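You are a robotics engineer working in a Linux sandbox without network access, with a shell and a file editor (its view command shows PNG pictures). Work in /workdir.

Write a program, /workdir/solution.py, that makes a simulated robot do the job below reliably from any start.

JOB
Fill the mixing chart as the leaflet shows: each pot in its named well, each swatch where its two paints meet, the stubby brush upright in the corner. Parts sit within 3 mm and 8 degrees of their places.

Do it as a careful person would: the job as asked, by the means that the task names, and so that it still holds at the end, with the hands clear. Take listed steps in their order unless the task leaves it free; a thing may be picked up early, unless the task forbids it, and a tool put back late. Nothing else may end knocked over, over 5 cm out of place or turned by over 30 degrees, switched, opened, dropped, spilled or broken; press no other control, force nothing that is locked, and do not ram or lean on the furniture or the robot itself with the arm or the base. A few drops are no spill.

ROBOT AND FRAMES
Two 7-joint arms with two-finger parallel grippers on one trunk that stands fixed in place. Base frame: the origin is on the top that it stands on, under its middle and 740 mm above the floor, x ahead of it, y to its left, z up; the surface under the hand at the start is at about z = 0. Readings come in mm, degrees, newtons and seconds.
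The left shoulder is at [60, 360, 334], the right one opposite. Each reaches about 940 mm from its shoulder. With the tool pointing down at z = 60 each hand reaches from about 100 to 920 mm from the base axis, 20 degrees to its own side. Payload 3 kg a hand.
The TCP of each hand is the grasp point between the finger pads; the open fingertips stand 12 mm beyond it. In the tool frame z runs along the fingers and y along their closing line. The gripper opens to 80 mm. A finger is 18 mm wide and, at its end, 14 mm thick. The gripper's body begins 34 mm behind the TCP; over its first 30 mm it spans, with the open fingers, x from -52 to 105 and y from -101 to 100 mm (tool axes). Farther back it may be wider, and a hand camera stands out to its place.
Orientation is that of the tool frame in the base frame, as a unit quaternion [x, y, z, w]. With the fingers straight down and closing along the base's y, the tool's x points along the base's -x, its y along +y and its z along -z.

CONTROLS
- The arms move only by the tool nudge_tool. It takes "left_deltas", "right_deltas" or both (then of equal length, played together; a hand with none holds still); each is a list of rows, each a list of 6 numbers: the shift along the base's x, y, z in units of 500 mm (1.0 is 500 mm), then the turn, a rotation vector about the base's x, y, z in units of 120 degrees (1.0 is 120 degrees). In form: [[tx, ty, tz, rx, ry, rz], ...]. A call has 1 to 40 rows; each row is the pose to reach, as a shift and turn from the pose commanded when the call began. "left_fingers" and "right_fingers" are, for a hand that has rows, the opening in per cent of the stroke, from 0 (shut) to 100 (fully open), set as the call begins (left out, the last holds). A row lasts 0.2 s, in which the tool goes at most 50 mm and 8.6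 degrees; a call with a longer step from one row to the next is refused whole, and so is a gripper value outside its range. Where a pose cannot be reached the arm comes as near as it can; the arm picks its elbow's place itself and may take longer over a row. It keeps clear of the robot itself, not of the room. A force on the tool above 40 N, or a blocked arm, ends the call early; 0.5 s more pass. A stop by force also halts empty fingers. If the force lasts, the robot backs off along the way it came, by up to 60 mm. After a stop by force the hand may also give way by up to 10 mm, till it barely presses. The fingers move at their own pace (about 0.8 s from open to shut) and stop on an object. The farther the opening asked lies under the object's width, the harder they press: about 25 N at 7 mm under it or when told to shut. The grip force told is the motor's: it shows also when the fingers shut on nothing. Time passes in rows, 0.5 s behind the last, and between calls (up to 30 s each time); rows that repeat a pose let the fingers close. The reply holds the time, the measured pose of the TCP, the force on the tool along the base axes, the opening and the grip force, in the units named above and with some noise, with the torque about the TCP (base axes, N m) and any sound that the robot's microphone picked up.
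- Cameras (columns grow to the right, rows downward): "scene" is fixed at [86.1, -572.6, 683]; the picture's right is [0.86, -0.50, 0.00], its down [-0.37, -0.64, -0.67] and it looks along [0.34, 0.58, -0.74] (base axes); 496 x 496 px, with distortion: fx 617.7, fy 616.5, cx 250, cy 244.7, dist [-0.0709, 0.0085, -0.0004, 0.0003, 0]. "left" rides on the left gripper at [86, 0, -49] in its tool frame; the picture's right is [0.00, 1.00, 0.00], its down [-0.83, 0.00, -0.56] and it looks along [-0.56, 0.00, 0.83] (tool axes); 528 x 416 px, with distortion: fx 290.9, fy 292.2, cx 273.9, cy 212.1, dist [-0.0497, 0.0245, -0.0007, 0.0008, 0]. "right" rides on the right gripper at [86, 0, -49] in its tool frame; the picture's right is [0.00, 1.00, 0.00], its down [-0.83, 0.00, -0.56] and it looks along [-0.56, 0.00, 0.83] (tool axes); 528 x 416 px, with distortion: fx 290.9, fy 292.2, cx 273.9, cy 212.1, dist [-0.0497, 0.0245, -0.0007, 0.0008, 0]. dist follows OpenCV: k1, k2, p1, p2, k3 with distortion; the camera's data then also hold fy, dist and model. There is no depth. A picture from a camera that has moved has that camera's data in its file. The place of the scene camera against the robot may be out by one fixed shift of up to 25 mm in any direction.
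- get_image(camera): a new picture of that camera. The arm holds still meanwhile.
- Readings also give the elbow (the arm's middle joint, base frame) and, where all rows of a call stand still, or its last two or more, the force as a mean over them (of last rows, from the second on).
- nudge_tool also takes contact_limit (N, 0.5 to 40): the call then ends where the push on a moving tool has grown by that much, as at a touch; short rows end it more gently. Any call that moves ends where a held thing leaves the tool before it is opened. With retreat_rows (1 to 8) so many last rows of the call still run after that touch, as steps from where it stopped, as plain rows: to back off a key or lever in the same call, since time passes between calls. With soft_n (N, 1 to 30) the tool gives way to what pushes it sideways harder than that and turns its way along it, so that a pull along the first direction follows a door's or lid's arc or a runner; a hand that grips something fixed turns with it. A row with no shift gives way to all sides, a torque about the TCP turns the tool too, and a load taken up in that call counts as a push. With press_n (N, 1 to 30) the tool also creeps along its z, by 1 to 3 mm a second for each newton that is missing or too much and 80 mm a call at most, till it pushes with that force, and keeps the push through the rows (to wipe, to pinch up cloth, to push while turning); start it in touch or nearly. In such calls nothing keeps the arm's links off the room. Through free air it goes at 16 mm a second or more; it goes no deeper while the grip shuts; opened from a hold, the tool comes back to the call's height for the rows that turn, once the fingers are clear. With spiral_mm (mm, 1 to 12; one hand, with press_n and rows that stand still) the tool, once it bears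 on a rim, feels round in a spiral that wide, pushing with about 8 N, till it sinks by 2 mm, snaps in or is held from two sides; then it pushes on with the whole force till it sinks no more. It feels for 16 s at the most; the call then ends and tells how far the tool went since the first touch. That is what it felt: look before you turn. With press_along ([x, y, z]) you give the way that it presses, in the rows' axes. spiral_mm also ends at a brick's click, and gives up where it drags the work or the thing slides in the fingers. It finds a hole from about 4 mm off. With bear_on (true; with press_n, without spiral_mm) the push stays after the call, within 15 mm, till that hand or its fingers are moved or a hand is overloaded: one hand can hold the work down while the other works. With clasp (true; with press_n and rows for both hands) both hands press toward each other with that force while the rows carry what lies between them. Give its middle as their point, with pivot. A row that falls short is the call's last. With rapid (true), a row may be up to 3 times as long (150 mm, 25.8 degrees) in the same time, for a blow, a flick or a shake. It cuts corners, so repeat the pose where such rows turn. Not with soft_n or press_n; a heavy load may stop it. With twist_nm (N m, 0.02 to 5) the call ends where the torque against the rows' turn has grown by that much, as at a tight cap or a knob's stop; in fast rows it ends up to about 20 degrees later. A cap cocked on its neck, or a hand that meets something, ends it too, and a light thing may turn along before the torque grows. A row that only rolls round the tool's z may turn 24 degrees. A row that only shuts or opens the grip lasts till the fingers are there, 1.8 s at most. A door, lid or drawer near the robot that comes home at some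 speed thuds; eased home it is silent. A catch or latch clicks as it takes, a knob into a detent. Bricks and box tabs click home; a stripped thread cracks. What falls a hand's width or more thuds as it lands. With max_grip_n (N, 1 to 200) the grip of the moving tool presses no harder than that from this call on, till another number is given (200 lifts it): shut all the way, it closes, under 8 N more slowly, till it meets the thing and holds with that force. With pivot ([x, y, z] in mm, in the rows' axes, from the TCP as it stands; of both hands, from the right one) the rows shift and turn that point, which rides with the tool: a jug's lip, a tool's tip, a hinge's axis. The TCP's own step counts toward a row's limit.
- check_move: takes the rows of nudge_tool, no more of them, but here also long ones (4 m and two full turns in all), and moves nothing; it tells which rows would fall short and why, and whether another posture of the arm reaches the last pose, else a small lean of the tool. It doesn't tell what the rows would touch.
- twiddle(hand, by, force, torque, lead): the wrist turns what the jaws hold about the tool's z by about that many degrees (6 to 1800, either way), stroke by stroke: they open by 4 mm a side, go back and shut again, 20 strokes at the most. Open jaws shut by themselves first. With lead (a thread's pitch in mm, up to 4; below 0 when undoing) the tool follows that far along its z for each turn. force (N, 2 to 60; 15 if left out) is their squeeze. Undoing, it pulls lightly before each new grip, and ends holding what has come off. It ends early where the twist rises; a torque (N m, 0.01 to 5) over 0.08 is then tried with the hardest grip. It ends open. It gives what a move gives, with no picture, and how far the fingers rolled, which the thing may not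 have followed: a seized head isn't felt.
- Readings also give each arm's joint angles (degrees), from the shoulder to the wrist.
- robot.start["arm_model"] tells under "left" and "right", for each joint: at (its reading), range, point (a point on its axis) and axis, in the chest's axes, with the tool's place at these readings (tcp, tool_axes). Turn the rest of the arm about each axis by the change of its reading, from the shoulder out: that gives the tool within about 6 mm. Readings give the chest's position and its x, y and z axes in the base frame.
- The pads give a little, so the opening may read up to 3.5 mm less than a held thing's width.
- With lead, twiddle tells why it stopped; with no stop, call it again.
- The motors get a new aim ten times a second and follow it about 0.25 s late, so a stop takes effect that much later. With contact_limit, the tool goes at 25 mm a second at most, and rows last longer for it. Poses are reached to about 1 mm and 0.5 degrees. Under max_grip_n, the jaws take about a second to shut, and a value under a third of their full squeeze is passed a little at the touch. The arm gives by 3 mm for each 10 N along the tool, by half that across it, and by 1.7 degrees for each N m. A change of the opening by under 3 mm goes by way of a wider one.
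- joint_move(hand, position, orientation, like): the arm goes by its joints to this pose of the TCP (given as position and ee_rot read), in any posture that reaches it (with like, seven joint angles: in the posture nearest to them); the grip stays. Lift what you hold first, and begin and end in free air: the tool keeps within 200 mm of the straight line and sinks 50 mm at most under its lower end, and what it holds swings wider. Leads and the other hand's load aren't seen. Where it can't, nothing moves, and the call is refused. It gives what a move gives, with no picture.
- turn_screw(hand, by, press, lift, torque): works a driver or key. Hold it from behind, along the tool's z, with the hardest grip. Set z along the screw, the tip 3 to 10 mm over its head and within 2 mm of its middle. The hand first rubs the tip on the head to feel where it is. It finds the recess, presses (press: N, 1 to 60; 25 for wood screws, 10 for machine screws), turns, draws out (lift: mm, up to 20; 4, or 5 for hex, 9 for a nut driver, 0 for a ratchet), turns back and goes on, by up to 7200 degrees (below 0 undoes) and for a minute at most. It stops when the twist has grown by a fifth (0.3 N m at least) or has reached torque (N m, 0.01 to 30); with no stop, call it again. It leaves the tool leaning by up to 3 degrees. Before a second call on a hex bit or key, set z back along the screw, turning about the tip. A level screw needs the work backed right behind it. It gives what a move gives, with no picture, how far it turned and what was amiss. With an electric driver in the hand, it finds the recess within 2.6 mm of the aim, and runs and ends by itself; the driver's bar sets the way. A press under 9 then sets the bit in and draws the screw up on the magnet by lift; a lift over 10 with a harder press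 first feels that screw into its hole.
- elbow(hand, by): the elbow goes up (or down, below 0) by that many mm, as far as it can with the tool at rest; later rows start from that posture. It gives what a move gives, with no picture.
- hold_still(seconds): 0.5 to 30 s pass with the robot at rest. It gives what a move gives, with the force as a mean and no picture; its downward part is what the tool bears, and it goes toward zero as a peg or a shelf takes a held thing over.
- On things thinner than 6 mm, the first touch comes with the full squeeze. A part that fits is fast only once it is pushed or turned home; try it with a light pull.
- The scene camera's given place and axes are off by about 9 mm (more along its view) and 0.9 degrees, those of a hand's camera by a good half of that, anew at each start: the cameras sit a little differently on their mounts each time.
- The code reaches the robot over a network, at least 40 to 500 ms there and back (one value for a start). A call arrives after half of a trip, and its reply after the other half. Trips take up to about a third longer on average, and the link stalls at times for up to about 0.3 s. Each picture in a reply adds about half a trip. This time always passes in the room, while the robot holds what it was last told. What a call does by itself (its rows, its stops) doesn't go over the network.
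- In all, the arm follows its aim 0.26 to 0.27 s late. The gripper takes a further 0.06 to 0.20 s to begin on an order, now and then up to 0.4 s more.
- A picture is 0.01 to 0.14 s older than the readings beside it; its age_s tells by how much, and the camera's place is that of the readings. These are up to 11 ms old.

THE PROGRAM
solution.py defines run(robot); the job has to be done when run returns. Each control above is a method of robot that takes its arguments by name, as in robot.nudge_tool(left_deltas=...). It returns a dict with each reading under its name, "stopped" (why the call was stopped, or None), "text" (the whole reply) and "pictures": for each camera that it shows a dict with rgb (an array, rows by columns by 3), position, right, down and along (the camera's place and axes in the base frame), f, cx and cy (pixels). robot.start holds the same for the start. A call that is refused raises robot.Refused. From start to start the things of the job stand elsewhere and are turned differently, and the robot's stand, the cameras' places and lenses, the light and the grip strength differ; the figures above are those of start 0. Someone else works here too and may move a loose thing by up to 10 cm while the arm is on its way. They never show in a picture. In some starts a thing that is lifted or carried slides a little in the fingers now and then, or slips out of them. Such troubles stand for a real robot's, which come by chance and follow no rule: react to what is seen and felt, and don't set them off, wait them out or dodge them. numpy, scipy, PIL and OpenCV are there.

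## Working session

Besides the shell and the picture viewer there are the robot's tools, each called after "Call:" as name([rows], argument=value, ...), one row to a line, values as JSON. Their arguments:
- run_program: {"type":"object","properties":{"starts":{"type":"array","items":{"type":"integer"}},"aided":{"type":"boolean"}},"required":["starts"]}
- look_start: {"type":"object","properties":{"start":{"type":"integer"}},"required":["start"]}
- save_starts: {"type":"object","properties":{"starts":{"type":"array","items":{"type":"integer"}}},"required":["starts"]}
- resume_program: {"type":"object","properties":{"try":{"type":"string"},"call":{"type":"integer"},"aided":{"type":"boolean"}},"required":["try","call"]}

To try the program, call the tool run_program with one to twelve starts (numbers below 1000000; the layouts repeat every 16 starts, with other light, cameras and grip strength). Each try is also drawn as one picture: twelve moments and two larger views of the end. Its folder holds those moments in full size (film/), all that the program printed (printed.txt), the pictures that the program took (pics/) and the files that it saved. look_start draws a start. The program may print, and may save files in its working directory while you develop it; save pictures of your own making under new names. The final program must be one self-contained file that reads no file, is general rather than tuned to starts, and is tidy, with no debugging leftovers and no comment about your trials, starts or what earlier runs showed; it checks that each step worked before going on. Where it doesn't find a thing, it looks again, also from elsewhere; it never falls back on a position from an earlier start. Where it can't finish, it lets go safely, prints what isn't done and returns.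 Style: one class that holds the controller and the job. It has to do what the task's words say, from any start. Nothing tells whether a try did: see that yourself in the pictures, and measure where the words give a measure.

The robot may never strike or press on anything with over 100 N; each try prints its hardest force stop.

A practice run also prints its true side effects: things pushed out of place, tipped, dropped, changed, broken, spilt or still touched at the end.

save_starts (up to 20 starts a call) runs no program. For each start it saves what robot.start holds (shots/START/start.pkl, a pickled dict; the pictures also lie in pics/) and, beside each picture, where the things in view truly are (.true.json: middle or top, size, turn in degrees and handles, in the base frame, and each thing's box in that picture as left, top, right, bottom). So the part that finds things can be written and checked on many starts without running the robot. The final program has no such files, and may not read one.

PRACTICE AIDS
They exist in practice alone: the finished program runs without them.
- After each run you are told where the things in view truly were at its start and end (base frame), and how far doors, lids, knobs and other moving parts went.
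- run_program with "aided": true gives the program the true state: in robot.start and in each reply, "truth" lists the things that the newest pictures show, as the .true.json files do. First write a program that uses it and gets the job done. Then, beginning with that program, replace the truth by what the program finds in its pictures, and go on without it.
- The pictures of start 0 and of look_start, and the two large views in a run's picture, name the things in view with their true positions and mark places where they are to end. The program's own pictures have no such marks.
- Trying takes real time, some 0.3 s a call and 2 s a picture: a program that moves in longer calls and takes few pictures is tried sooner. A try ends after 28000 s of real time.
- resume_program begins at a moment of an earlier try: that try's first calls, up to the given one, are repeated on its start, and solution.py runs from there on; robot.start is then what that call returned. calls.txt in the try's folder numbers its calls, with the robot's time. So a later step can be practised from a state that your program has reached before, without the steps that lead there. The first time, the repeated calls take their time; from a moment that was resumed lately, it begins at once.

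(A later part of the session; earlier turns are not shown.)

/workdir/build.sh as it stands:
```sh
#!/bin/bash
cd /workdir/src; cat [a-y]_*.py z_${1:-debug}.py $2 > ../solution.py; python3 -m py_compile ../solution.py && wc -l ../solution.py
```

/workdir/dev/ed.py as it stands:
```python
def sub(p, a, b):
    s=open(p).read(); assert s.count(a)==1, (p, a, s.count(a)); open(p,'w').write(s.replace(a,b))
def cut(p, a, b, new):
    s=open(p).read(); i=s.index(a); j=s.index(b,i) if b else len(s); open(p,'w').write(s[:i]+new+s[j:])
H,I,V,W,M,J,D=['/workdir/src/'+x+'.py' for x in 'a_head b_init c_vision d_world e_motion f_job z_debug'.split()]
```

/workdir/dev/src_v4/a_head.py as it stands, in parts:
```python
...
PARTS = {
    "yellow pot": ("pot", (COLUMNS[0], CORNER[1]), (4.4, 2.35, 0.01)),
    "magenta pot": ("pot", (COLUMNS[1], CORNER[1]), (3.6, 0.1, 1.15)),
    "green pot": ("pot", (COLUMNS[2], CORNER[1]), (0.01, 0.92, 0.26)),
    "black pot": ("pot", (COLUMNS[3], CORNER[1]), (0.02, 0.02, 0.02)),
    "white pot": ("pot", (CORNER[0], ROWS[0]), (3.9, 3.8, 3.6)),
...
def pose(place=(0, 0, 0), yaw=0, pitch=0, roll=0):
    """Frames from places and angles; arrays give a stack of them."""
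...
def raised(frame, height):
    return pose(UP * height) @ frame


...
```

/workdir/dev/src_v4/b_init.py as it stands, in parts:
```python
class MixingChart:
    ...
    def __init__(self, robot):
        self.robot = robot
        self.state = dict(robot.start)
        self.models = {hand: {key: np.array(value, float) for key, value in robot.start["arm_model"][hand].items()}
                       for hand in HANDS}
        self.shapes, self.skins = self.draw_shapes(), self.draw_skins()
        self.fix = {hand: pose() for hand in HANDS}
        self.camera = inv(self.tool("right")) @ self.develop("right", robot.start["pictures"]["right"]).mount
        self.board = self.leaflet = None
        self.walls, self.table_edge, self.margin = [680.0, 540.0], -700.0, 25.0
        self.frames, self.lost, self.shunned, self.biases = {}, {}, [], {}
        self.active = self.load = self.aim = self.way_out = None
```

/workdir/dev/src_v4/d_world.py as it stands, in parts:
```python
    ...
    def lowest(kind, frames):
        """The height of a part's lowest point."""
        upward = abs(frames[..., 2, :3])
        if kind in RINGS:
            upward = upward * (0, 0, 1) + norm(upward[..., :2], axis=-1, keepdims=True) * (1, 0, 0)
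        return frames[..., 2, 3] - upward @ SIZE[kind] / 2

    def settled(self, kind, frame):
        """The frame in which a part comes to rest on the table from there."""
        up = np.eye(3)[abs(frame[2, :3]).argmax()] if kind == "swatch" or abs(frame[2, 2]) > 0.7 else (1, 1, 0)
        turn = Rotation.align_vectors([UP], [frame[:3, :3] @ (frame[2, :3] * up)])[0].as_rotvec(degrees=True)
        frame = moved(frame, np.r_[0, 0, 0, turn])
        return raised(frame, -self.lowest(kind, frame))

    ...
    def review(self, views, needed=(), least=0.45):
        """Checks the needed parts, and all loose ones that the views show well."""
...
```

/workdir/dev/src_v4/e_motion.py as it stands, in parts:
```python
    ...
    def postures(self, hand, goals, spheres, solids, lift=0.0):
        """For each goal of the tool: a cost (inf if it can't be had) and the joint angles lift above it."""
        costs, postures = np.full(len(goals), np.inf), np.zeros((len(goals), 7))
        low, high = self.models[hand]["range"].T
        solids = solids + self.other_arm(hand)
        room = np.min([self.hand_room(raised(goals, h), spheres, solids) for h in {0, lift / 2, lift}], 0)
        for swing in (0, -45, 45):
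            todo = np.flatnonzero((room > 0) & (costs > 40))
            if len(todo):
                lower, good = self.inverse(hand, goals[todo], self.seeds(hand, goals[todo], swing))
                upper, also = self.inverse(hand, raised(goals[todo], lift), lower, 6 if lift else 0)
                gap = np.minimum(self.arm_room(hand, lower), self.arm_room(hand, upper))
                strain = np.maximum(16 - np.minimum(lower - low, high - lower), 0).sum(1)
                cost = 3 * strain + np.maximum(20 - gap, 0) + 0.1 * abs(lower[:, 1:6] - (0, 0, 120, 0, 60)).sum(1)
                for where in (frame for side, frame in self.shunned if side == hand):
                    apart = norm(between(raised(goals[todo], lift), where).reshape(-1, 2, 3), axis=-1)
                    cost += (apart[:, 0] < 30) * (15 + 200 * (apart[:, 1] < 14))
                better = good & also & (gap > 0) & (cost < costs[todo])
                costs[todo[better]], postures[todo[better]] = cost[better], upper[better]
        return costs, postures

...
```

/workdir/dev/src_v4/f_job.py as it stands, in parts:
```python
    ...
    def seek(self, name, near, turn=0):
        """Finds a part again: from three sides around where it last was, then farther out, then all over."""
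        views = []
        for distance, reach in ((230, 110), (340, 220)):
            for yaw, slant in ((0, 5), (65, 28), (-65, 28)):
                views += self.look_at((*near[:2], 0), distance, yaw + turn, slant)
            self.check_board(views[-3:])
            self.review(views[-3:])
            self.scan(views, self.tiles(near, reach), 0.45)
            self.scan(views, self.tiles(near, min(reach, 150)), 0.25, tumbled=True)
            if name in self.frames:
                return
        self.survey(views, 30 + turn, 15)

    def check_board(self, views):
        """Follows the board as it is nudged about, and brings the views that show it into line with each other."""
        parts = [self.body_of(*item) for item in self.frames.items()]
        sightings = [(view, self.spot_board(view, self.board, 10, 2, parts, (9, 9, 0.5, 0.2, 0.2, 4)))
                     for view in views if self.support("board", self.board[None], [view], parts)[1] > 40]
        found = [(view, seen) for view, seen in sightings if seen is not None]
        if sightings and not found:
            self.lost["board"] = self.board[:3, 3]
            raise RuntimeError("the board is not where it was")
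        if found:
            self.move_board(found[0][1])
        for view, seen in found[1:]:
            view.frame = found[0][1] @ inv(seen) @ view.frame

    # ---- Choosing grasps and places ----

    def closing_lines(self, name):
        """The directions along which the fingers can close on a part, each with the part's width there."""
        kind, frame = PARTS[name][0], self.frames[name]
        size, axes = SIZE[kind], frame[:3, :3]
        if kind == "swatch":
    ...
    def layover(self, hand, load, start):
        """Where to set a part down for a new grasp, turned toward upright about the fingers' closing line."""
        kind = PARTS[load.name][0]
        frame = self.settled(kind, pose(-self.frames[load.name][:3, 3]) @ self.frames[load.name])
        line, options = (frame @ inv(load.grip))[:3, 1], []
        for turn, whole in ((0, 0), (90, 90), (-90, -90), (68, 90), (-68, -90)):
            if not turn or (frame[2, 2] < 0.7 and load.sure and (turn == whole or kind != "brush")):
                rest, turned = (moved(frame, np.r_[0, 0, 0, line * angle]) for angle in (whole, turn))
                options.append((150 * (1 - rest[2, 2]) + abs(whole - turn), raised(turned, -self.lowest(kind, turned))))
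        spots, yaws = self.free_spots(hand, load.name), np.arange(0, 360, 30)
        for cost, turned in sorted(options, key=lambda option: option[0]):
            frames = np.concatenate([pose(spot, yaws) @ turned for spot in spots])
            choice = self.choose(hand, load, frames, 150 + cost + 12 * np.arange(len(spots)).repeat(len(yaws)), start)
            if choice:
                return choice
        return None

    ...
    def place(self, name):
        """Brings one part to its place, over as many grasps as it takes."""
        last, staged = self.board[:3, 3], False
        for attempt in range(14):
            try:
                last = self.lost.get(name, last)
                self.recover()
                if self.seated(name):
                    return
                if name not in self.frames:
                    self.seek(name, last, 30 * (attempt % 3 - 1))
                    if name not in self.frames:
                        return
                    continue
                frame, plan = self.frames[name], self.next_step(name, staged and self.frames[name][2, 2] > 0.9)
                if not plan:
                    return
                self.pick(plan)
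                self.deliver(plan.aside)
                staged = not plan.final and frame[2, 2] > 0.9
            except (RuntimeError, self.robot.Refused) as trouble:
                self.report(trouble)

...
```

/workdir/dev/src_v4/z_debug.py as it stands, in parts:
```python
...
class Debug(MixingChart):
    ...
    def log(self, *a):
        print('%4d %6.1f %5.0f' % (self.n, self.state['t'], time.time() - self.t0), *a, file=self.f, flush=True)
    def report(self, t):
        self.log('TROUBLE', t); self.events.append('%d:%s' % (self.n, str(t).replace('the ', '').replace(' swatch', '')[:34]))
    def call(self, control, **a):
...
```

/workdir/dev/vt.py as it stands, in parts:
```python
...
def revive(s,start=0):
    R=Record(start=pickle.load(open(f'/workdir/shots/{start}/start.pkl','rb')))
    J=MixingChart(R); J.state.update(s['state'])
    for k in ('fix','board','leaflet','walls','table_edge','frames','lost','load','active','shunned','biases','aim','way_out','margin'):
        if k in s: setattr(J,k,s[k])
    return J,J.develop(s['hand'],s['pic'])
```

```bash
cd /workdir; for r in runs/016_*; do echo == $r; grep -E "TROUBLE|REFUSED|STOP" $r/log.txt | grep -v "slipped" | cut -c1-200 | head -12; done; grep BOARD runs/016_start40/log.txt | awk '{gsub(/[\[\]]/," "); if ($5>1.2||$5<-1.2||$6>1.2||$6<-1.2) print}'
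```

```text
== runs/016_start28
  82  154.9   478 REFUSED joint_move right ('[ 92.  185.1  76. ] y90 t-0', array([[ 87.,  25.,   0., 128.,  -0.,  27.,  -3.]]), 'arm', array([9.]), 'hand', array([39.])) it found no way there; nothing
  84  156.9   481 REFUSED joint_move right ('[ 92. 185.  76.] y90 t-0', array([[ 87.,  25.,   0., 128.,  -0.,  27.,  -3.]]), 'arm', array([9.]), 'hand', array([39.])) it found no way there; nothing mo
  86  158.7   483 REFUSED joint_move right ('[ 92. 185.  76.] y90 t-0', array([[ 87.,  25.,   0., 128.,  -0.,  27.,  -3.]]), 'arm', array([9.]), 'hand', array([39.])) it found no way there; nothing mo
  88  160.5   486 REFUSED joint_move right ('[ 92. 185.  76.] y90 t-0', array([[ 87.,  25.,   0., 128.,  -0.,  27.,  -3.]]), 'arm', array([9.]), 'hand', array([39.])) it found no way there; nothing mo
  88  160.5   486 TROUBLE the right arm refuses the way
  89  160.5   490 REFUSED joint_move right ('[ 92. 185.  76.] y105 t-0', array([[ 87.,  25.,   0., 128.,  -0.,  27., -18.]]), 'arm', array([9.]), 'hand', array([51.])) it found no way there; nothing m
  91  164.8   493 REFUSED joint_move right ('[ 92. 185.  76.] y105 t-0', array([[ 87.,  25.,   0., 128.,  -0.,  27., -18.]]), 'arm', array([9.]), 'hand', array([51.])) it found no way there; nothing m
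  93  166.7   495 REFUSED joint_move right ('[ 92. 185.  76.] y105 t-0', array([[ 87.,  25.,   0., 128.,  -0.,  27., -18.]]), 'arm', array([9.]), 'hand', array([51.])) it found no way there; nothing m
  95  168.4   498 REFUSED joint_move right ('[ 92. 185.  76.] y105 t-0', array([[ 87.,  25.,   0., 128.,  -0.,  27., -18.]]), 'arm', array([9.]), 'hand', array([51.])) it found no way there; nothing m
  95  168.4   498 TROUBLE the right arm refuses the way
  96  168.4   503 REFUSED joint_move right ('[ 92. 185.  76.] y120 t-0', array([[ 87.,  25.,   0., 128.,  -0.,  27., -33.]]), 'arm', array([9.]), 'hand', array([51.])) it found no way there; nothing m
  98  172.8   506 REFUSED joint_move right ('[ 92. 185.  76.] y120 t-0', array([[ 87.,  25.,   0., 128.,  -0.,  27., -33.]]), 'arm', array([9.]), 'hand', array([51.])) it found no way there; nothing m
== runs/016_start29
  85  165.9   409 REFUSED joint_move right ('[256.2 349.8  76. ] y30 t-0', array([[75., 52., -0., 78.,  0., 50., 45.]]), 'arm', array([8.]), 'hand', array([32.])) it found no way there; nothing moved
  87  167.7   412 REFUSED joint_move right ('[256.3 349.7  76. ] y30 t-0', array([[75., 52., -0., 78.,  0., 50., 45.]]), 'arm', array([8.]), 'hand', array([32.])) it found no way there; nothing moved
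  90  171.5   417 REFUSED joint_move right ('[256.3 349.7  76. ] y30 t-0', array([[75., 52., -0., 78.,  0., 50., 45.]]), 'arm', array([8.]), 'hand', array([32.])) it found no way there; nothing moved
  90  171.5   419 TROUBLE no clear way for the arm
  91  171.5   431 REFUSED joint_move right ('[256.3 349.7  76. ] y15 t-0', array([[75., 52., -0., 78.,  0., 50., 60.]]), 'arm', array([6.]), 'hand', array([15.])) it found no way there; nothing moved
  93  176.5   434 REFUSED joint_move right ('[256.3 349.7  76. ] y15 t-0', array([[75., 52., -0., 78.,  0., 50., 60.]]), 'arm', array([6.]), 'hand', array([15.])) it found no way there; nothing moved
  95  179.0   437 REFUSED joint_move right ('[256.3 349.7  76. ] y15 t-0', array([[75., 52., -0., 78.,  0., 50., 60.]]), 'arm', array([6.]), 'hand', array([15.])) it found no way there; nothing moved
  95  179.0   438 TROUBLE no clear way for the arm
 137  260.6   591 STOP nudge_tool stopped in row 2 (left hand): it sank and bears again, or is held from two sides; the commanded pose is now the measured one [-0.1, 0.1, 0.2] [421.7 -30.6  40. ] y15 
 256  460.1   929 STOP nudge_tool stopped in row 2 (right hand): it sank and bears again, or is held from two sides; the commanded pose is now the measured one [-0.1, 0.0, 0.9] [369.3  31.7  35.7] y-0
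 425  773.3  1514 STOP nudge_tool stopped in row 2 (right hand): it sank and bears again, or is held from two sides; the commanded pose is now the measured one [-0.4, 0.5, -0.1] [269.5  30.3  37.2] y9
== runs/016_start30
== runs/016_start31
 163  297.4   695 STOP nudge_tool stopped in row 2 (left hand): it sank and bears again, or is held from two sides; the commanded pose is now the measured one [0.8, -1.0, 1.1] [420.8  -4.7  40.1] y-60
 244  445.8   995 STOP nudge_tool stopped in row 2 (left hand): it sank and bears again, or is held from two sides; the commanded pose is now the measured one [-0.7, 0.2, 0.6] [368.7 183.3  35. ] y90 
== runs/016_start32
  80  166.7   449 TROUBLE not where it was: yellow pot
 172  338.6   719 STOP nudge_tool stopped in row 2 (left hand): it sank and bears again, or is held from two sides; the commanded pose is now the measured one [0.2, 0.7, 0.6] [421.7  45.5  40.7] y-45 
 264  572.3  1281 STOP nudge_tool stopped in row 2 (left hand): it sank and bears again, or is held from two sides; the commanded pose is now the measured one [-0.4, -0.3, 0.6] [369.6 230.8  36.3] y0 
 371  778.8  1639 STOP nudge_tool stopped in row 2 (left hand): it sank and bears again, or is held from two sides; the commanded pose is now the measured one [0.2, 0.3, 0.2] [318.6 230.9  38.3] y0 t2
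 439  896.0  1819 STOP nudge_tool stopped in row 2 (right hand): it sank and bears again, or is held from two sides; the commanded pose is now the measured one [-0.2, -0.3, 0.2] [318.7  46.   35.5] y9
 507 1030.7  2008 STOP nudge_tool stopped in row 2 (right hand): it sank and bears again, or is held from two sides; the commanded pose is now the measured one [0.0, -0.8, 0.7] [269.1 106.9  36.9] y90
== runs/016_start39
 179  390.5   879 TROUBLE not where it was: blue pot
 226  503.6  1148 STOP nudge_tool stopped in row 2 (left hand): it sank and bears again, or is held from two sides; the commanded pose is now the measured one [0.5, 0.2, -0.3] [268.1 294.5  40.6] y-30
 364  764.3  1620 STOP nudge_tool stopped in row 2 (right hand): it sank and bears again, or is held from two sides; the commanded pose is now the measured one [-0.3, -0.2, 0.3] [319.3 106.9  36. ] y9
 389  827.4  1762 STOP nudge_tool stopped in row 2 (right hand): it sank and bears again, or is held from two sides; the commanded pose is now the measured one [-0.3, 0.0, 1.2] [319.1  46.3  38.2] y-9
 458 1013.9  2067 STOP nudge_tool stopped in row 2 (right hand): it sank and bears again, or is held from two sides; the commanded pose is now the measured one [0.0, -0.3, 0.5] [268.6 169.   36.6] y90
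 510 1107.2  2144 REFUSED joint_move left ('[429.1 296.5 117.6] y-165 t-36', array([[   2.,   13.,    2.,  137.,   12.,   65., -169.]]), 'arm', array([52.]), 'hand', array([25.])) it found no way ther
== runs/016_start40
 200  443.4   918 TROUBLE the board is not where it was
 217  482.2   971 TROUBLE the board is not where it was
 233  518.8  1018 TROUBLE the board is not where it was
 249  555.0  1073 TROUBLE the board is not where it was
 482 1054.8  1855 STOP nudge_tool stopped in row 2 (left hand): it sank and bears again, or is held from two sides; the commanded pose is now the measured one [0.5, 1.3, 0.3] [318.7  21.5  34.9] y-90 
 531 1152.0  1978 STOP nudge_tool stopped in row 2 (right hand): it sank and bears again, or is held from two sides; the commanded pose is now the measured one [0.2, 0.4, -0.3] [ 319.2 -104.1   38.7] 
 641 1377.8  2183 STOP nudge_tool stopped in row 2 (left hand): it sank and bears again, or is held from two sides; the commanded pose is now the measured one [-0.3, 0.4, 0.0] [ 269.1 -105.8   36.8] y
 679 1464.1  2262 TROUBLE the brush could not be left where it should
 714 1563.8  2350 STOP nudge_tool stopped in row 2 (right hand): it sank and bears again, or is held from two sides; the commanded pose is now the measured one [-0.5, 0.5, 0.0] [423.8 142.1  66.6] y15
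== runs/016_start41
 316  686.2  1534 STOP nudge_tool stopped in row 2 (right hand): it sank and bears again, or is held from two sides; the commanded pose is now the measured one [0.3, 0.3, 0.9] [368.8  47.   37. ] y-91
 381  830.1  1801 STOP nudge_tool stopped in row 2 (right hand): it sank and bears again, or is held from two sides; the commanded pose is now the measured one [0.3, -0.2, 0.4] [319.2 107.2  35.9] y90
 405  872.3  1858 STOP nudge_tool stopped in row 2 (right hand): it sank and bears again, or is held from two sides; the commanded pose is now the measured one [0.4, -0.6, 0.5] [319.  46.  36.] y90 t0
 511 1067.5  2097 STOP nudge_tool stopped in row 2 (left hand): it sank and bears again, or is held from two sides; the commanded pose is now the measured one [-0.5, -0.7, 0.5] [422.6 295.   67.7] y-1
== runs/016_start44
  81  152.5   405 REFUSED joint_move right ('[ 93.2 185.6  76. ] y90 t-0', array([[ 86.,  25.,   0., 128.,  -0.,  27.,  -3.]]), 'arm', array([10.]), 'hand', array([40.])) it found no way there; nothin
  83  154.5   410 REFUSED joint_move right ('[ 93.2 185.6  76. ] y90 t-0', array([[ 86.,  25.,   0., 128.,  -0.,  27.,  -3.]]), 'arm', array([10.]), 'hand', array([40.])) it found no way there; nothin
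  85  156.3   414 REFUSED joint_move right ('[ 93.2 185.6  76. ] y90 t-0', array([[ 86.,  25.,   0., 128.,  -0.,  27.,  -3.]]), 'arm', array([10.]), 'hand', array([40.])) it found no way there; nothin
  87  158.0   417 REFUSED joint_move right ('[ 93.2 185.6  76. ] y90 t-0', array([[ 86.,  25.,   0., 128.,  -0.,  27.,  -3.]]), 'arm', array([10.]), 'hand', array([40.])) it found no way there; nothin
  87  158.0   417 TROUBLE the right arm refuses the way
  88  158.0   435 REFUSED joint_move right ('[ 93.2 185.6  76. ] y105 t-0', array([[ 86.,  25.,   0., 128.,  -0.,  27., -18.]]), 'arm', array([10.]), 'hand', array([51.])) it found no way there; nothi
  90  163.0   438 REFUSED joint_move right ('[ 93.2 185.6  76. ] y105 t-0', array([[ 86.,  25.,   0., 128.,  -0.,  27., -18.]]), 'arm', array([10.]), 'hand', array([51.])) it found no way there; nothi
  92  164.8   442 REFUSED joint_move right ('[ 93.2 185.6  76. ] y105 t-0', array([[ 86.,  25.,   0., 128.,  -0.,  27., -18.]]), 'arm', array([10.]), 'hand', array([51.])) it found no way there; nothi
  94  166.6   445 REFUSED joint_move right ('[ 93.2 185.6  76. ] y105 t-0', array([[ 86.,  25.,   0., 128.,  -0.,  27., -18.]]), 'arm', array([10.]), 'hand', array([51.])) it found no way there; nothi
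  94  166.6   445 TROUBLE the right arm refuses the way
  95  166.6   455 REFUSED joint_move right ('[ 93.2 185.6  76. ] y120 t-0', array([[ 86.,  25.,   0., 128.,  -0.,  27., -33.]]), 'arm', array([10.]), 'hand', array([50.])) it found no way there; nothi
  97  170.8   458 REFUSED joint_move right ('[ 93.2 185.6  76. ] y120 t-0', array([[ 86.,  25.,   0., 128.,  -0.,  27., -33.]]), 'arm', array([10.]), 'hand', array([50.])) it found no way there; nothi
== runs/016_start45
  85  172.9   448 REFUSED joint_move right ('[256.6 348.6  76. ] y150 t-0', array([[ 74.,  52.,   0.,  78.,  -0.,  50., -75.]]), 'arm', array([9.]), 'hand', array([73.])) it found no way there; nothin
  87  175.8   451 REFUSED joint_move right ('[256.6 348.5  76. ] y150 t-0', array([[ 74.,  52.,   0.,  78.,  -0.,  50., -75.]]), 'arm', array([9.]), 'hand', array([73.])) it found no way there; nothin
  90  179.0   454 REFUSED joint_move right ('[256.6 348.5  76. ] y150 t-0', array([[ 74.,  52.,   0.,  78.,  -0.,  50., -75.]]), 'arm', array([9.]), 'hand', array([73.])) it found no way there; nothin
  90  179.0   455 TROUBLE no clear way for the arm
  91  179.0   465 REFUSED joint_move right ('[256.6 348.5  76. ] y165 t0', array([[ 74.,  52.,  -0.,  78.,  -0.,  50., -91.]]), 'arm', array([9.]), 'hand', array([71.])) it found no way there; nothing
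  93  185.7   468 REFUSED joint_move right ('[256.6 348.5  76. ] y165 t0', array([[ 74.,  52.,  -0.,  78.,  -0.,  50., -91.]]), 'arm', array([9.]), 'hand', array([71.])) it found no way there; nothing
  95  187.7   471 REFUSED joint_move right ('[256.6 348.5  76. ] y165 t0', array([[ 74.,  52.,  -0.,  78.,  -0.,  50., -91.]]), 'arm', array([9.]), 'hand', array([71.])) it found no way there; nothing
  95  187.7   473 TROUBLE no clear way for the arm
 144  293.3   681 TROUBLE not where it was: green pot
 354  690.7  1396 STOP nudge_tool stopped in row 2 (left hand): it sank and bears again, or is held from two sides; the commanded pose is now the measured one [-0.1, 0.3, 1.1] [319.3  30.2  37.9] y-90
 443  855.9  1694 STOP nudge_tool stopped in row 2 (right hand): it sank and bears again, or is held from two sides; the commanded pose is now the measured one [0.6, 0.7, 0.8] [268.9  32.9  38.2] y90 
== runs/016_start46
 101  228.6   505 TROUBLE not where it was: magenta pot
 302  750.4  1548 REFUSED joint_move left ('[422.1 484.6  73. ] y-163 t-28', array([[ -18.,   17.,   -0.,  139.,   -1.,   52., -181.]]), 'arm', array([49.]), 'hand', array([100.])) it found no way the
 306  760.3  1565 TROUBLE the blue pot could not be left where it should
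== runs/016_start47
 166  350.2   752 TROUBLE the fingers got no hold of the white pot
 443  940.2  1833 STOP nudge_tool stopped in row 2 (left hand): it sank and bears again, or is held from two sides; the commanded pose is now the measured one [-0.2, 0.3, 1.0] [268.5 121.5  42.4] y90 
 459  966.0  1866 STOP nudge_tool stopped in row 2 (left hand): it sank and bears again, or is held from two sides; the commanded pose is now the measured one [-0.5, -0.9, 1.0] [268.6 123.3  42. ] y90
 728 1589.6  2367 BOARD  -3.39  1.27  0.42  0.66 dz 0.35
```

```bash
cd /workdir; awk '$1>=645 && $1<=735' runs/016_start40/log.txt | grep -v -E " jm | look | track " | cut -c1-190
```

```text
 645 1382.4  2187 BOARD [ 0.17 -0.04 -0.04] 0.89 dz -0.15
 645 1382.4  2187 TRACK maroon swatch seated ok [ 0.18 -0.51  0.    0.   -0.   -0.24] sup 0.84
 645 1382.4  2193 PLAN brush [500. -21.  40.] [-0. -0.  1.] ('left', '[499.7 -21.4  53. ] y-45 t0', 36, 'final', False)
 647 1393.7  2198   fingers 36.0 36.2 0.0 F [-0.3, 0.1, -1.2]
 649 1395.1  2200 TRACK brush loose ok [-0.02 -1.41 -0.   -0.    0.    0.01] sup 0.71
 650 1397.0  2201   sl [499.7 -22.9 103. ] err [ 0.21  0.36 -0.   -0.17  0.19 -0.19]  F [-0.2, 0.2, 0.0] dq 0.0 w 36.2 
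 651 1400.0  2202   sl [499.7 -22.9  53. ] err [ 0.41 -0.04 -0.2  -0.17  0.19 -0.19] 5 F [-0.6, -1.0, -0.5] dq 6.0 w 36.2 
 652 1401.7  2203   fingers 0 18.6 24.2 F [-0.7, 0.0, -0.2]
 654 1405.1  2205   fingers 20.0 20.0 0.1 F [-0.1, 0.7, -0.2]
 654 1405.1  2205 SLIP nudge_tool brush [500.1 -23.4 102.7] y-45 t0 None
 654 1405.1  2205 TROUBLE the brush slipped out of the fingers
 655 1406.3  2206   sl [500.  -23.3 103. ] err [ 0.1 -0.1 -0.3  0.   0.   0. ]  F [-0.1, -0.1, 0.0] dq 0.0 w 20.0 
 655 1406.3  2206 SEEK brush
 660 1418.7  2215   fingers 80.0 80.0 0.1 F [-0.1, 0.3, 0.6]
 668 1431.2  2226 BOARD [-0.53 -0.04  0.  ] 0.87 dz 0.05
 668 1431.2  2227 SCAN (0.45,) {} {'brush': ([500.0, 24.0, 10.0], -0.0)} missing []
 668 1431.2  2238 PLAN brush [500.  24.  10.] [-1.  0. -0.] ('right', '[508.   34.1  14.5] y25 t0', 46, 'layover', False)
 670 1449.6  2247   fingers 46.0 46.0 0.1 F [0.3, 0.1, -0.5]
 672 1451.0  2249 TRACK brush loose ok [ 0.18 -0.18  0.    0.   -0.    0.36] sup 0.83
 673 1453.0  2250   sl [508.1  34.   64.5] err [-0.15 -0.01  0.4   0.19 -0.31  0.02]  F [0.2, 0.6, -0.4] dq 1.0 w 46.0 
 674 1456.0  2251   sl [508.1  34.   14.5] err [ 0.25 -0.41 -1.6  -0.    0.    0.02] 5 F [0.0, 0.2, -0.7] dq 7.0 w 46.0 
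 675 1458.0  2254   fingers 0 18.2 23.9 F [9.3, -2.0, -0.5]
 676 1459.7  2255   sl [508.2  33.9  64.5] err [ 0.19 -0.41 -0.1  -0.    0.    0.01]  F [0.6, 0.1, 0.2] dq 7.0 w 18.2 
 679 1464.1  2261 GAUGE brush SLID [-3.4 -0.4 -0.8  0.1 13.2  0.3] 0.74
 679 1464.1  2262 TROUBLE the brush could not be left where it should
 680 1468.4  2265   sl [ 465.6 -288.    29.8] err [-0.62 -0.18  0.38 -0.09  0.   -0.18] 4 F [0.4, 0.9, -0.7] dq 7.0 w 18.2 
 681 1470.2  2266   sl [ 465.6 -288.     3.8] err [-0.12  0.02 20.08 -0.08  0.12 -0.18] 3 F [-0.4, -0.4, -1.1] dq 1.0 w 18.2 stopped in row 4 (
 682 1472.2  2267   fingers 26.7 27.0 0.1 F [0.4, 0.4, -0.5]
 683 1473.5  2268   sl [ 465.6 -288.    64.5] err [ 0.41 -0.08 -0.66 -0.07 -0.03 -0.14]  F [-0.3, -0.1, -0.1] dq 8.0 w 27.0 
 683 1473.5  2268 SEEK brush
 685 1478.3  2270   fingers 80.0 79.5 0.1 F [-0.5, -0.1, -0.9]
 693 1491.0  2279 BOARD [0. 0. 0.] 0.56 dz 39.47
 693 1491.0  2281 SCAN (0.45,) {} {} missing ['brush']
 693 1491.0  2289 SCAN (0.25,) {'tumbled': True} {'brush': ([453.0, -288.0, 10.0], -0.0)} missing []
 693 1491.0  2300 PLAN brush [ 453. -288.   10.] [-1. -0. -0.] ('right', '[ 466.3 -289.6   17.5] y-5 t40', 36, 'final', False)
 695 1517.8  2309   fingers 36.0 36.4 0.1 F [0.2, 0.2, 1.0]
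 697 1519.2  2310 TRACK brush loose ok [ 0.05  0.15  0.    0.    0.   -0.27] sup 0.76
 698 1521.1  2311   sl [ 466.3 -289.5   67.5] err [ 0.25 -0.19  0.32 -0.04  0.07 -0.19]  F [0.0, -0.2, -0.2] dq 0.0 w 36.4 
 699 1524.1  2312   sl [ 466.3 -289.5   17.5] err [-0.25 -0.29  0.02 -0.03  0.17 -0.19] 5 F [-0.8, -0.5, 0.7] dq 7.0 w 36.4 
 700 1526.1  2313   fingers 0 18.1 23.6 F [0.9, 0.6, -0.2]
 701 1527.5  2314   sl [ 466.3 -289.6   67.5] err [-0.88 -1.62  0.92  0.08  0.02 -0.19]  F [0.0, 1.2, 0.4] dq 7.0 w 18.1 
 705 1536.2  2323 GAUGE brush ok [ 1.2  0.3  0.4 -0.3  0.1 -0. ] 0.65
 705 1536.2  2323 BOARD [0. 0. 0.] 0.42 dz 76.95
 706 1540.1  2325   sl [426.6 141.5  77.9] err [ 1.14 -0.52 -0.72  0.19 -0.15 -0.03] 6 F [0.1, 0.1, -1.2] dq 4.0 w 18.1 
 707 1541.7  2326   sl [426.6 141.5  63.9] err [ 0.64 -0.22 10.88  0.14 -0.13 -0.13] 3.5 F [0.0, -0.1, 0.9] dq 0.0 w 18.1 stopped in row 3 (
 707 1541.7  2326   peck [0.67 0.18 8.37] [ 0.05 -0.09  0.9 ]
 708 1542.9  2327   sl [425.9 141.9  77.9] err [-0.21  0.21 -0.22  0.14 -0.13 -0.13] 6 F [-0.5, -0.6, -0.3] dq 0.0 w 18.1 
 709 1544.5  2329   sl [425.9 141.9  63.9] err [-0.21  0.51 10.68  0.14 -0.13 -0.13] 3.5 F [0.7, 0.6, 0.8] dq 0.0 w 18.1 stopped in row 3 (
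 709 1544.5  2329   peck [-1.18  0.39  8.17] [0.31 0.87 0.8 ]
 710 1545.7  2330   sl [426.1 141.2  77.9] err [-0.7  -0.01 -0.12  0.21 -0.05 -0.02] 6 F [-0.2, -0.4, 0.4] dq 0.0 w 18.1 
 711 1547.3  2331   sl [426.1 141.2  63.9] err [-0.1   0.39 10.88  0.19 -0.15 -0.03] 3.5 F [-0.5, -0.1, 0.0] dq 0.0 w 18.1 stopped in row 3 (
 711 1547.3  2331   peck [-0.52 -0.16  8.37] [-0.38 -0.34  0.  ]
 712 1548.5  2332   sl [427.7 140.6  77.9] err [-0.04 -0.35 -0.02  0.21 -0.05 -0.02] 6 F [-0.8, 0.9, -0.8] dq 0.0 w 18.1 
 713 1550.2  2334   sl [427.7 140.6  63.9] err [ 0.36 -0.35 10.78  0.07 -0.17  0.04] 3.5 F [0.2, -0.6, 0.6] dq 0.0 w 18.1 stopped in row 4 (
 713 1550.2  2334   peck [ 2.02 -0.35  8.27] [ 0.47 -0.42  0.6 ]
 714 1563.8  2350 STOP nudge_tool stopped in row 2 (right hand): it sank and bears again, or is held from two sides; the commanded pose is now the measured one [-0.5, 0.5, 0.0] [423.8 142.1 
 714 1563.8  2350 INSERT brush right True 4 [-2.91 -0.88  0.3 ] [423.8 142.1  66.6] y150 t-51
 715 1565.7  2351   fingers 26.6 26.9 0.0 F [0.4, -0.2, 0.2]
 716 1567.3  2352   sl [423.8 142.1 116.8] err [ 0.5   0.3   1.24  0.1  -0.03 -0.05]  F [-0.8, -0.1, -0.7] dq 6.0 w 26.9 
 718 1568.8  2353 BOARD [0. 0. 0.] 0.42 dz 76.95
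 718 1568.8  2353 TRACK brush seated LOST [-4.79  1.93  1.01 -0.77 -1.24  0.  ] sup 0.72
 718 1568.8  2353 SEEK brush
 720 1577.1  2357   fingers 80.0 79.8 0.1 F [0.5, -0.5, 0.5]
 728 1589.6  2367 BOARD [-3.39  1.27  0.42] 0.66 dz 0.35
 728 1589.6  2367 SCAN (0.45,) {} {'brush': ([417.0, 146.0, 54.0], 1.0)} missing []
```

```bash
cd /workdir; awk '$1>=158 && $1<=200' runs/016_start47/log.txt | grep -v -E " jm | track " | cut -c1-190
```

```text
 158  332.6   732   look left 33
 158  332.6   732 BOARD [ 0.32 -0.1  -0.01] 0.92 dz 0.13
 158  332.6   732 TRACK black pot seated ok [-0.02  0.46  0.   -0.    0.    0.  ] sup 0.77
 158  332.6   737 PLAN white pot [478. 389.  17.] [0. 0. 1.] ('left', '[477.8 389.2  26. ] y-15 t0', 46, 'final', False)
 160  340.4   743   fingers 46.0 45.8 0.1 F [0.7, -0.5, 0.5]
 162  341.8   745   look left 34
 162  341.8   745 TRACK white pot loose ok [-0.45 -0.36  0.   -0.    0.    0.  ] sup 0.90
 163  343.5   746   sl [477.3 388.8  76. ] err [ 0.56  0.77 -0.2  -0.1   0.13 -0.06]  F [-0.3, 0.1, 0.2] dq 0.0 w 45.8 
 164  346.4   749   sl [477.3 388.8  26. ] err [ 0.96  0.57 -0.6   0.01  0.11 -0.06] 5 F [0.7, 0.5, -0.6] dq 10.0 w 45.8 
 165  348.5   750   fingers 0 0.0 28.4 F [-0.4, -0.1, 0.1]
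 166  350.2   752   fingers 8.7 7.8 0.0 F [0.0, -0.5, -0.7]
 166  350.2   752 TROUBLE the fingers got no hold of the white pot
 167  351.6   754   sl [477.6 389.   76. ] err [-1.28 -0.57 -1.    0.01  0.09 -0.05]  F [-0.3, -1.1, -0.2] dq 10.0 w 7.8 
 167  351.6   754 SEEK white pot
 169  356.3   758   fingers 80.0 79.2 0.0 F [1.4, -0.1, 0.8]
 171  357.6   760   look left 35
 174  362.2   765   look left 36
 177  368.2   771   look left 37
 177  368.2   771 BOARD [-0.61  0.36  0.03] 0.74 dz 0.21
 177  368.2   774 SCAN (0.45,) {} {'white pot': ([466.0, 455.0, 17.0], 1.0)} missing []
 177  368.2   782 PLAN white pot [466. 455.  17.] [0. 0. 1.] ('left', '[465.8 455.1  26. ] y-45 t0', 46, 'final', False)
 179  376.7   787   fingers 46.0 45.6 0.0 F [0.5, -0.6, 0.1]
 181  378.1   789   look left 38
 181  378.1   791 TRACK white pot loose ok [ 0.18 -0.24  0.    0.    0.    0.  ] sup 0.90
 182  380.0   792   sl [466.  454.9  76. ] err [-0.25 -0.09 -0.1   0.06 -0.15 -0.14]  F [-0.5, 0.6, 0.2] dq 0.0 w 45.6 
 183  382.8   794   sl [466.  454.9  26. ] err [ 0.35 -0.79 -0.2   0.06 -0.15 -0.03] 5 F [-0.1, -0.5, -1.1] dq 10.0 w 45.6 
 184  384.5   796   fingers 0 29.1 41.1 F [-0.6, 0.2, 0.4]
 185  385.9   798   sl [466.  454.7  76. ] err [ 0.36 -0.59 -0.2   0.12  0.35 -0.02]  F [0.7, 0.1, -0.2] dq 10.0 w 29.1 
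 188  389.9   806   look left 39
 188  389.9   809 GAUGE white pot ok [-0.7  0.6  0.3 -0.1 -0.1 -0. ] 0.77
 188  389.9   811 BOARD [ 0.38 -0.39 -0.03] 0.75 dz 0.40
 189  393.9   814   sl [369.3 243.6  51.3] err [-0.71 -0.92  1.35 -0.16 -0.17  0.14] 6 F [-0.4, -0.4, 0.0] dq 10.0 w 29.1 
 190  396.0   817   sl [369.3 243.6  37.3] err [ 0.29 -0.12  2.95 -0.23 -0.26  0.14] 3.5 F [-0.2, 1.8, 2.0] dq 3.0 w 29.1 stopped in row 6 (
 190  396.0   817   peck [ 0.02 -0.27  0.45] [ 1.79 -0.27  2.  ]
 190  396.0   817 INSERT white pot left True 1 [ 0.02 -0.27  0.45] [369.6 243.5  40.2] y-75 t-0
 191  397.9   818   fingers 37.6 37.8 0.0 F [-0.1, 0.3, 0.4]
 192  399.2   820   sl [369.4 243.6  90. ] err [-0.09  1.61 -0.28 -0.1  -0.1  -0.06]  F [-0.2, 0.2, -0.4] dq 13.0 w 37.8 
 194  400.6   822   look left 40
 194  400.6   823 BOARD [-0.16  0.11  0.02] 0.75 dz 0.45
 194  400.6   824 TRACK white pot seated ok [ 0.56 -0.46 -0.    0.    0.    0.  ] sup 0.82
 194  400.6   883 PLAN blue pot [348. 519.  17.] [-0. -0.  1.] ('left', '[348.2 519.5  26. ] y30 t15', 46, 'final', False)
 196  419.9   895   fingers 46.0 46.2 0.1 F [0.0, 0.0, 0.8]
 198  421.3   898   look left 41
 198  421.3   898 TRACK blue pot loose ok [-0.56  0.18  0.   -0.    0.   -0.  ] sup 0.92
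 199  423.1   899   sl [347.6 519.7  76. ] err [-0.43  0.03  0.    0.   -0.13 -0.07]  F [0.5, 0.3, 0.8] dq 0.0 w 46.2 
 200  426.0   901   sl [347.6 519.7  26. ] err [-1.03 -0.37 -0.8  -0.14 -0.05 -0.06] 5 F [-0.4, -0.9, -0.4] dq 11.0 w 46.2 
```

```bash
cd /workdir; cat > /tmp/e.py <<'E'
exec(open('/workdir/dev/ed.py').read())
sub(J,'''            self.check_board(views[-3:])
            self.review(views[-3:])''','''            self.follow_board(views[-3:])
            self.review(views[-3:])''')
sub(J,'''    def check_board(self, views):
        """Follows the board as it is nudged about, and brings the views that show it into line with each other."""
''','''    def follow_board(self, views):
        """Follows the board as it is nudged about and lines up the views that show it; False if they miss it."""
''')
sub(J,'''        if sightings and not found:
            self.lost["board"] = self.board[:3, 3]
            raise RuntimeError("the board is not where it was")
        if found:''','''        if found:''')
sub(J,'''            view.frame = found[0][1] @ inv(seen) @ view.frame
''','''            view.frame = found[0][1] @ inv(seen) @ view.frame
        return bool(found) or not sightings

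    def check_board(self, views):
        if not self.follow_board(views):
            self.lost["board"] = self.board[:3, 3]
            raise RuntimeError("the board is not where it was")
''')
sub(M,"(15 + 200 * (apart[:, 1] < 14))","(30 + 200 * (apart[:, 1] < 14))")
sub(J,'''        """Where to set a part down for a new grasp, turned toward upright about the fingers' closing line."""
        kind = PARTS[load.name][0]
        frame = self.settled(kind, pose(-self.frames[load.name][:3, 3]) @ self.frames[load.name])
        line, options = (frame @ inv(load.grip))[:3, 1], []
''','''        """Where to set a part down for a new grasp: turned toward upright if it can be, else flat, else as it is."""
        kind, loose = PARTS[load.name][0], pose(-self.frames[load.name][:3, 3]) @ self.frames[load.name]
        frame = self.settled(kind, loose)
        line, options = (frame @ inv(load.grip))[:3, 1], [(400, raised(loose, 10 - self.lowest(kind, loose)))]
''')
s=open(J).read()
print(s.count("(RuntimeError, self.robot.Refused)"))
s=s.replace("except (RuntimeError, self.robot.Refused) as trouble","except self.troubles as trouble")
open(J,'w').write(s)
sub(I,"        self.robot = robot\n","        self.robot = robot\n        self.troubles = (RuntimeError, ValueError, robot.Refused)\n")
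sub(D,'''    def check_board(self, views):
        old = self.board
        try: super().check_board(views)''','''    def follow_board(self, views):
        old = self.board
        try: return super().follow_board(views)''')
sub(D,"self.log('TROUBLE', t);","self.log('TROUBLE', t, traceback.format_exc() if isinstance(t, ValueError) else '');")
E
python3 /tmp/e.py; sed -i 's/R=Record(start=/R=Record(Refused=KeyError,start=/' dev/vt.py; grep -n "Record(" dev/t_plan.py | head; awk 'length>120' src/[a-y]_*.py; ./build.sh
```

```text
3
6:    st=pickle.load(open(f'/workdir/shots/{s}/start.pkl','rb')); J=MixingChart(Record(start=st))
1428 ../solution.py
```

```bash
cd /workdir; sed -i 's/MixingChart(Record(start=st))/MixingChart(Record(Refused=KeyError,start=st))/' dev/t_plan.py; rm -rf dev/src_v5; cp -r src dev/src_v5; df -h /workdir | tail -1; du -sh runs
```

```text
/dev/vda        252G  2.5G   79G   3% /
1.0G	runs
```

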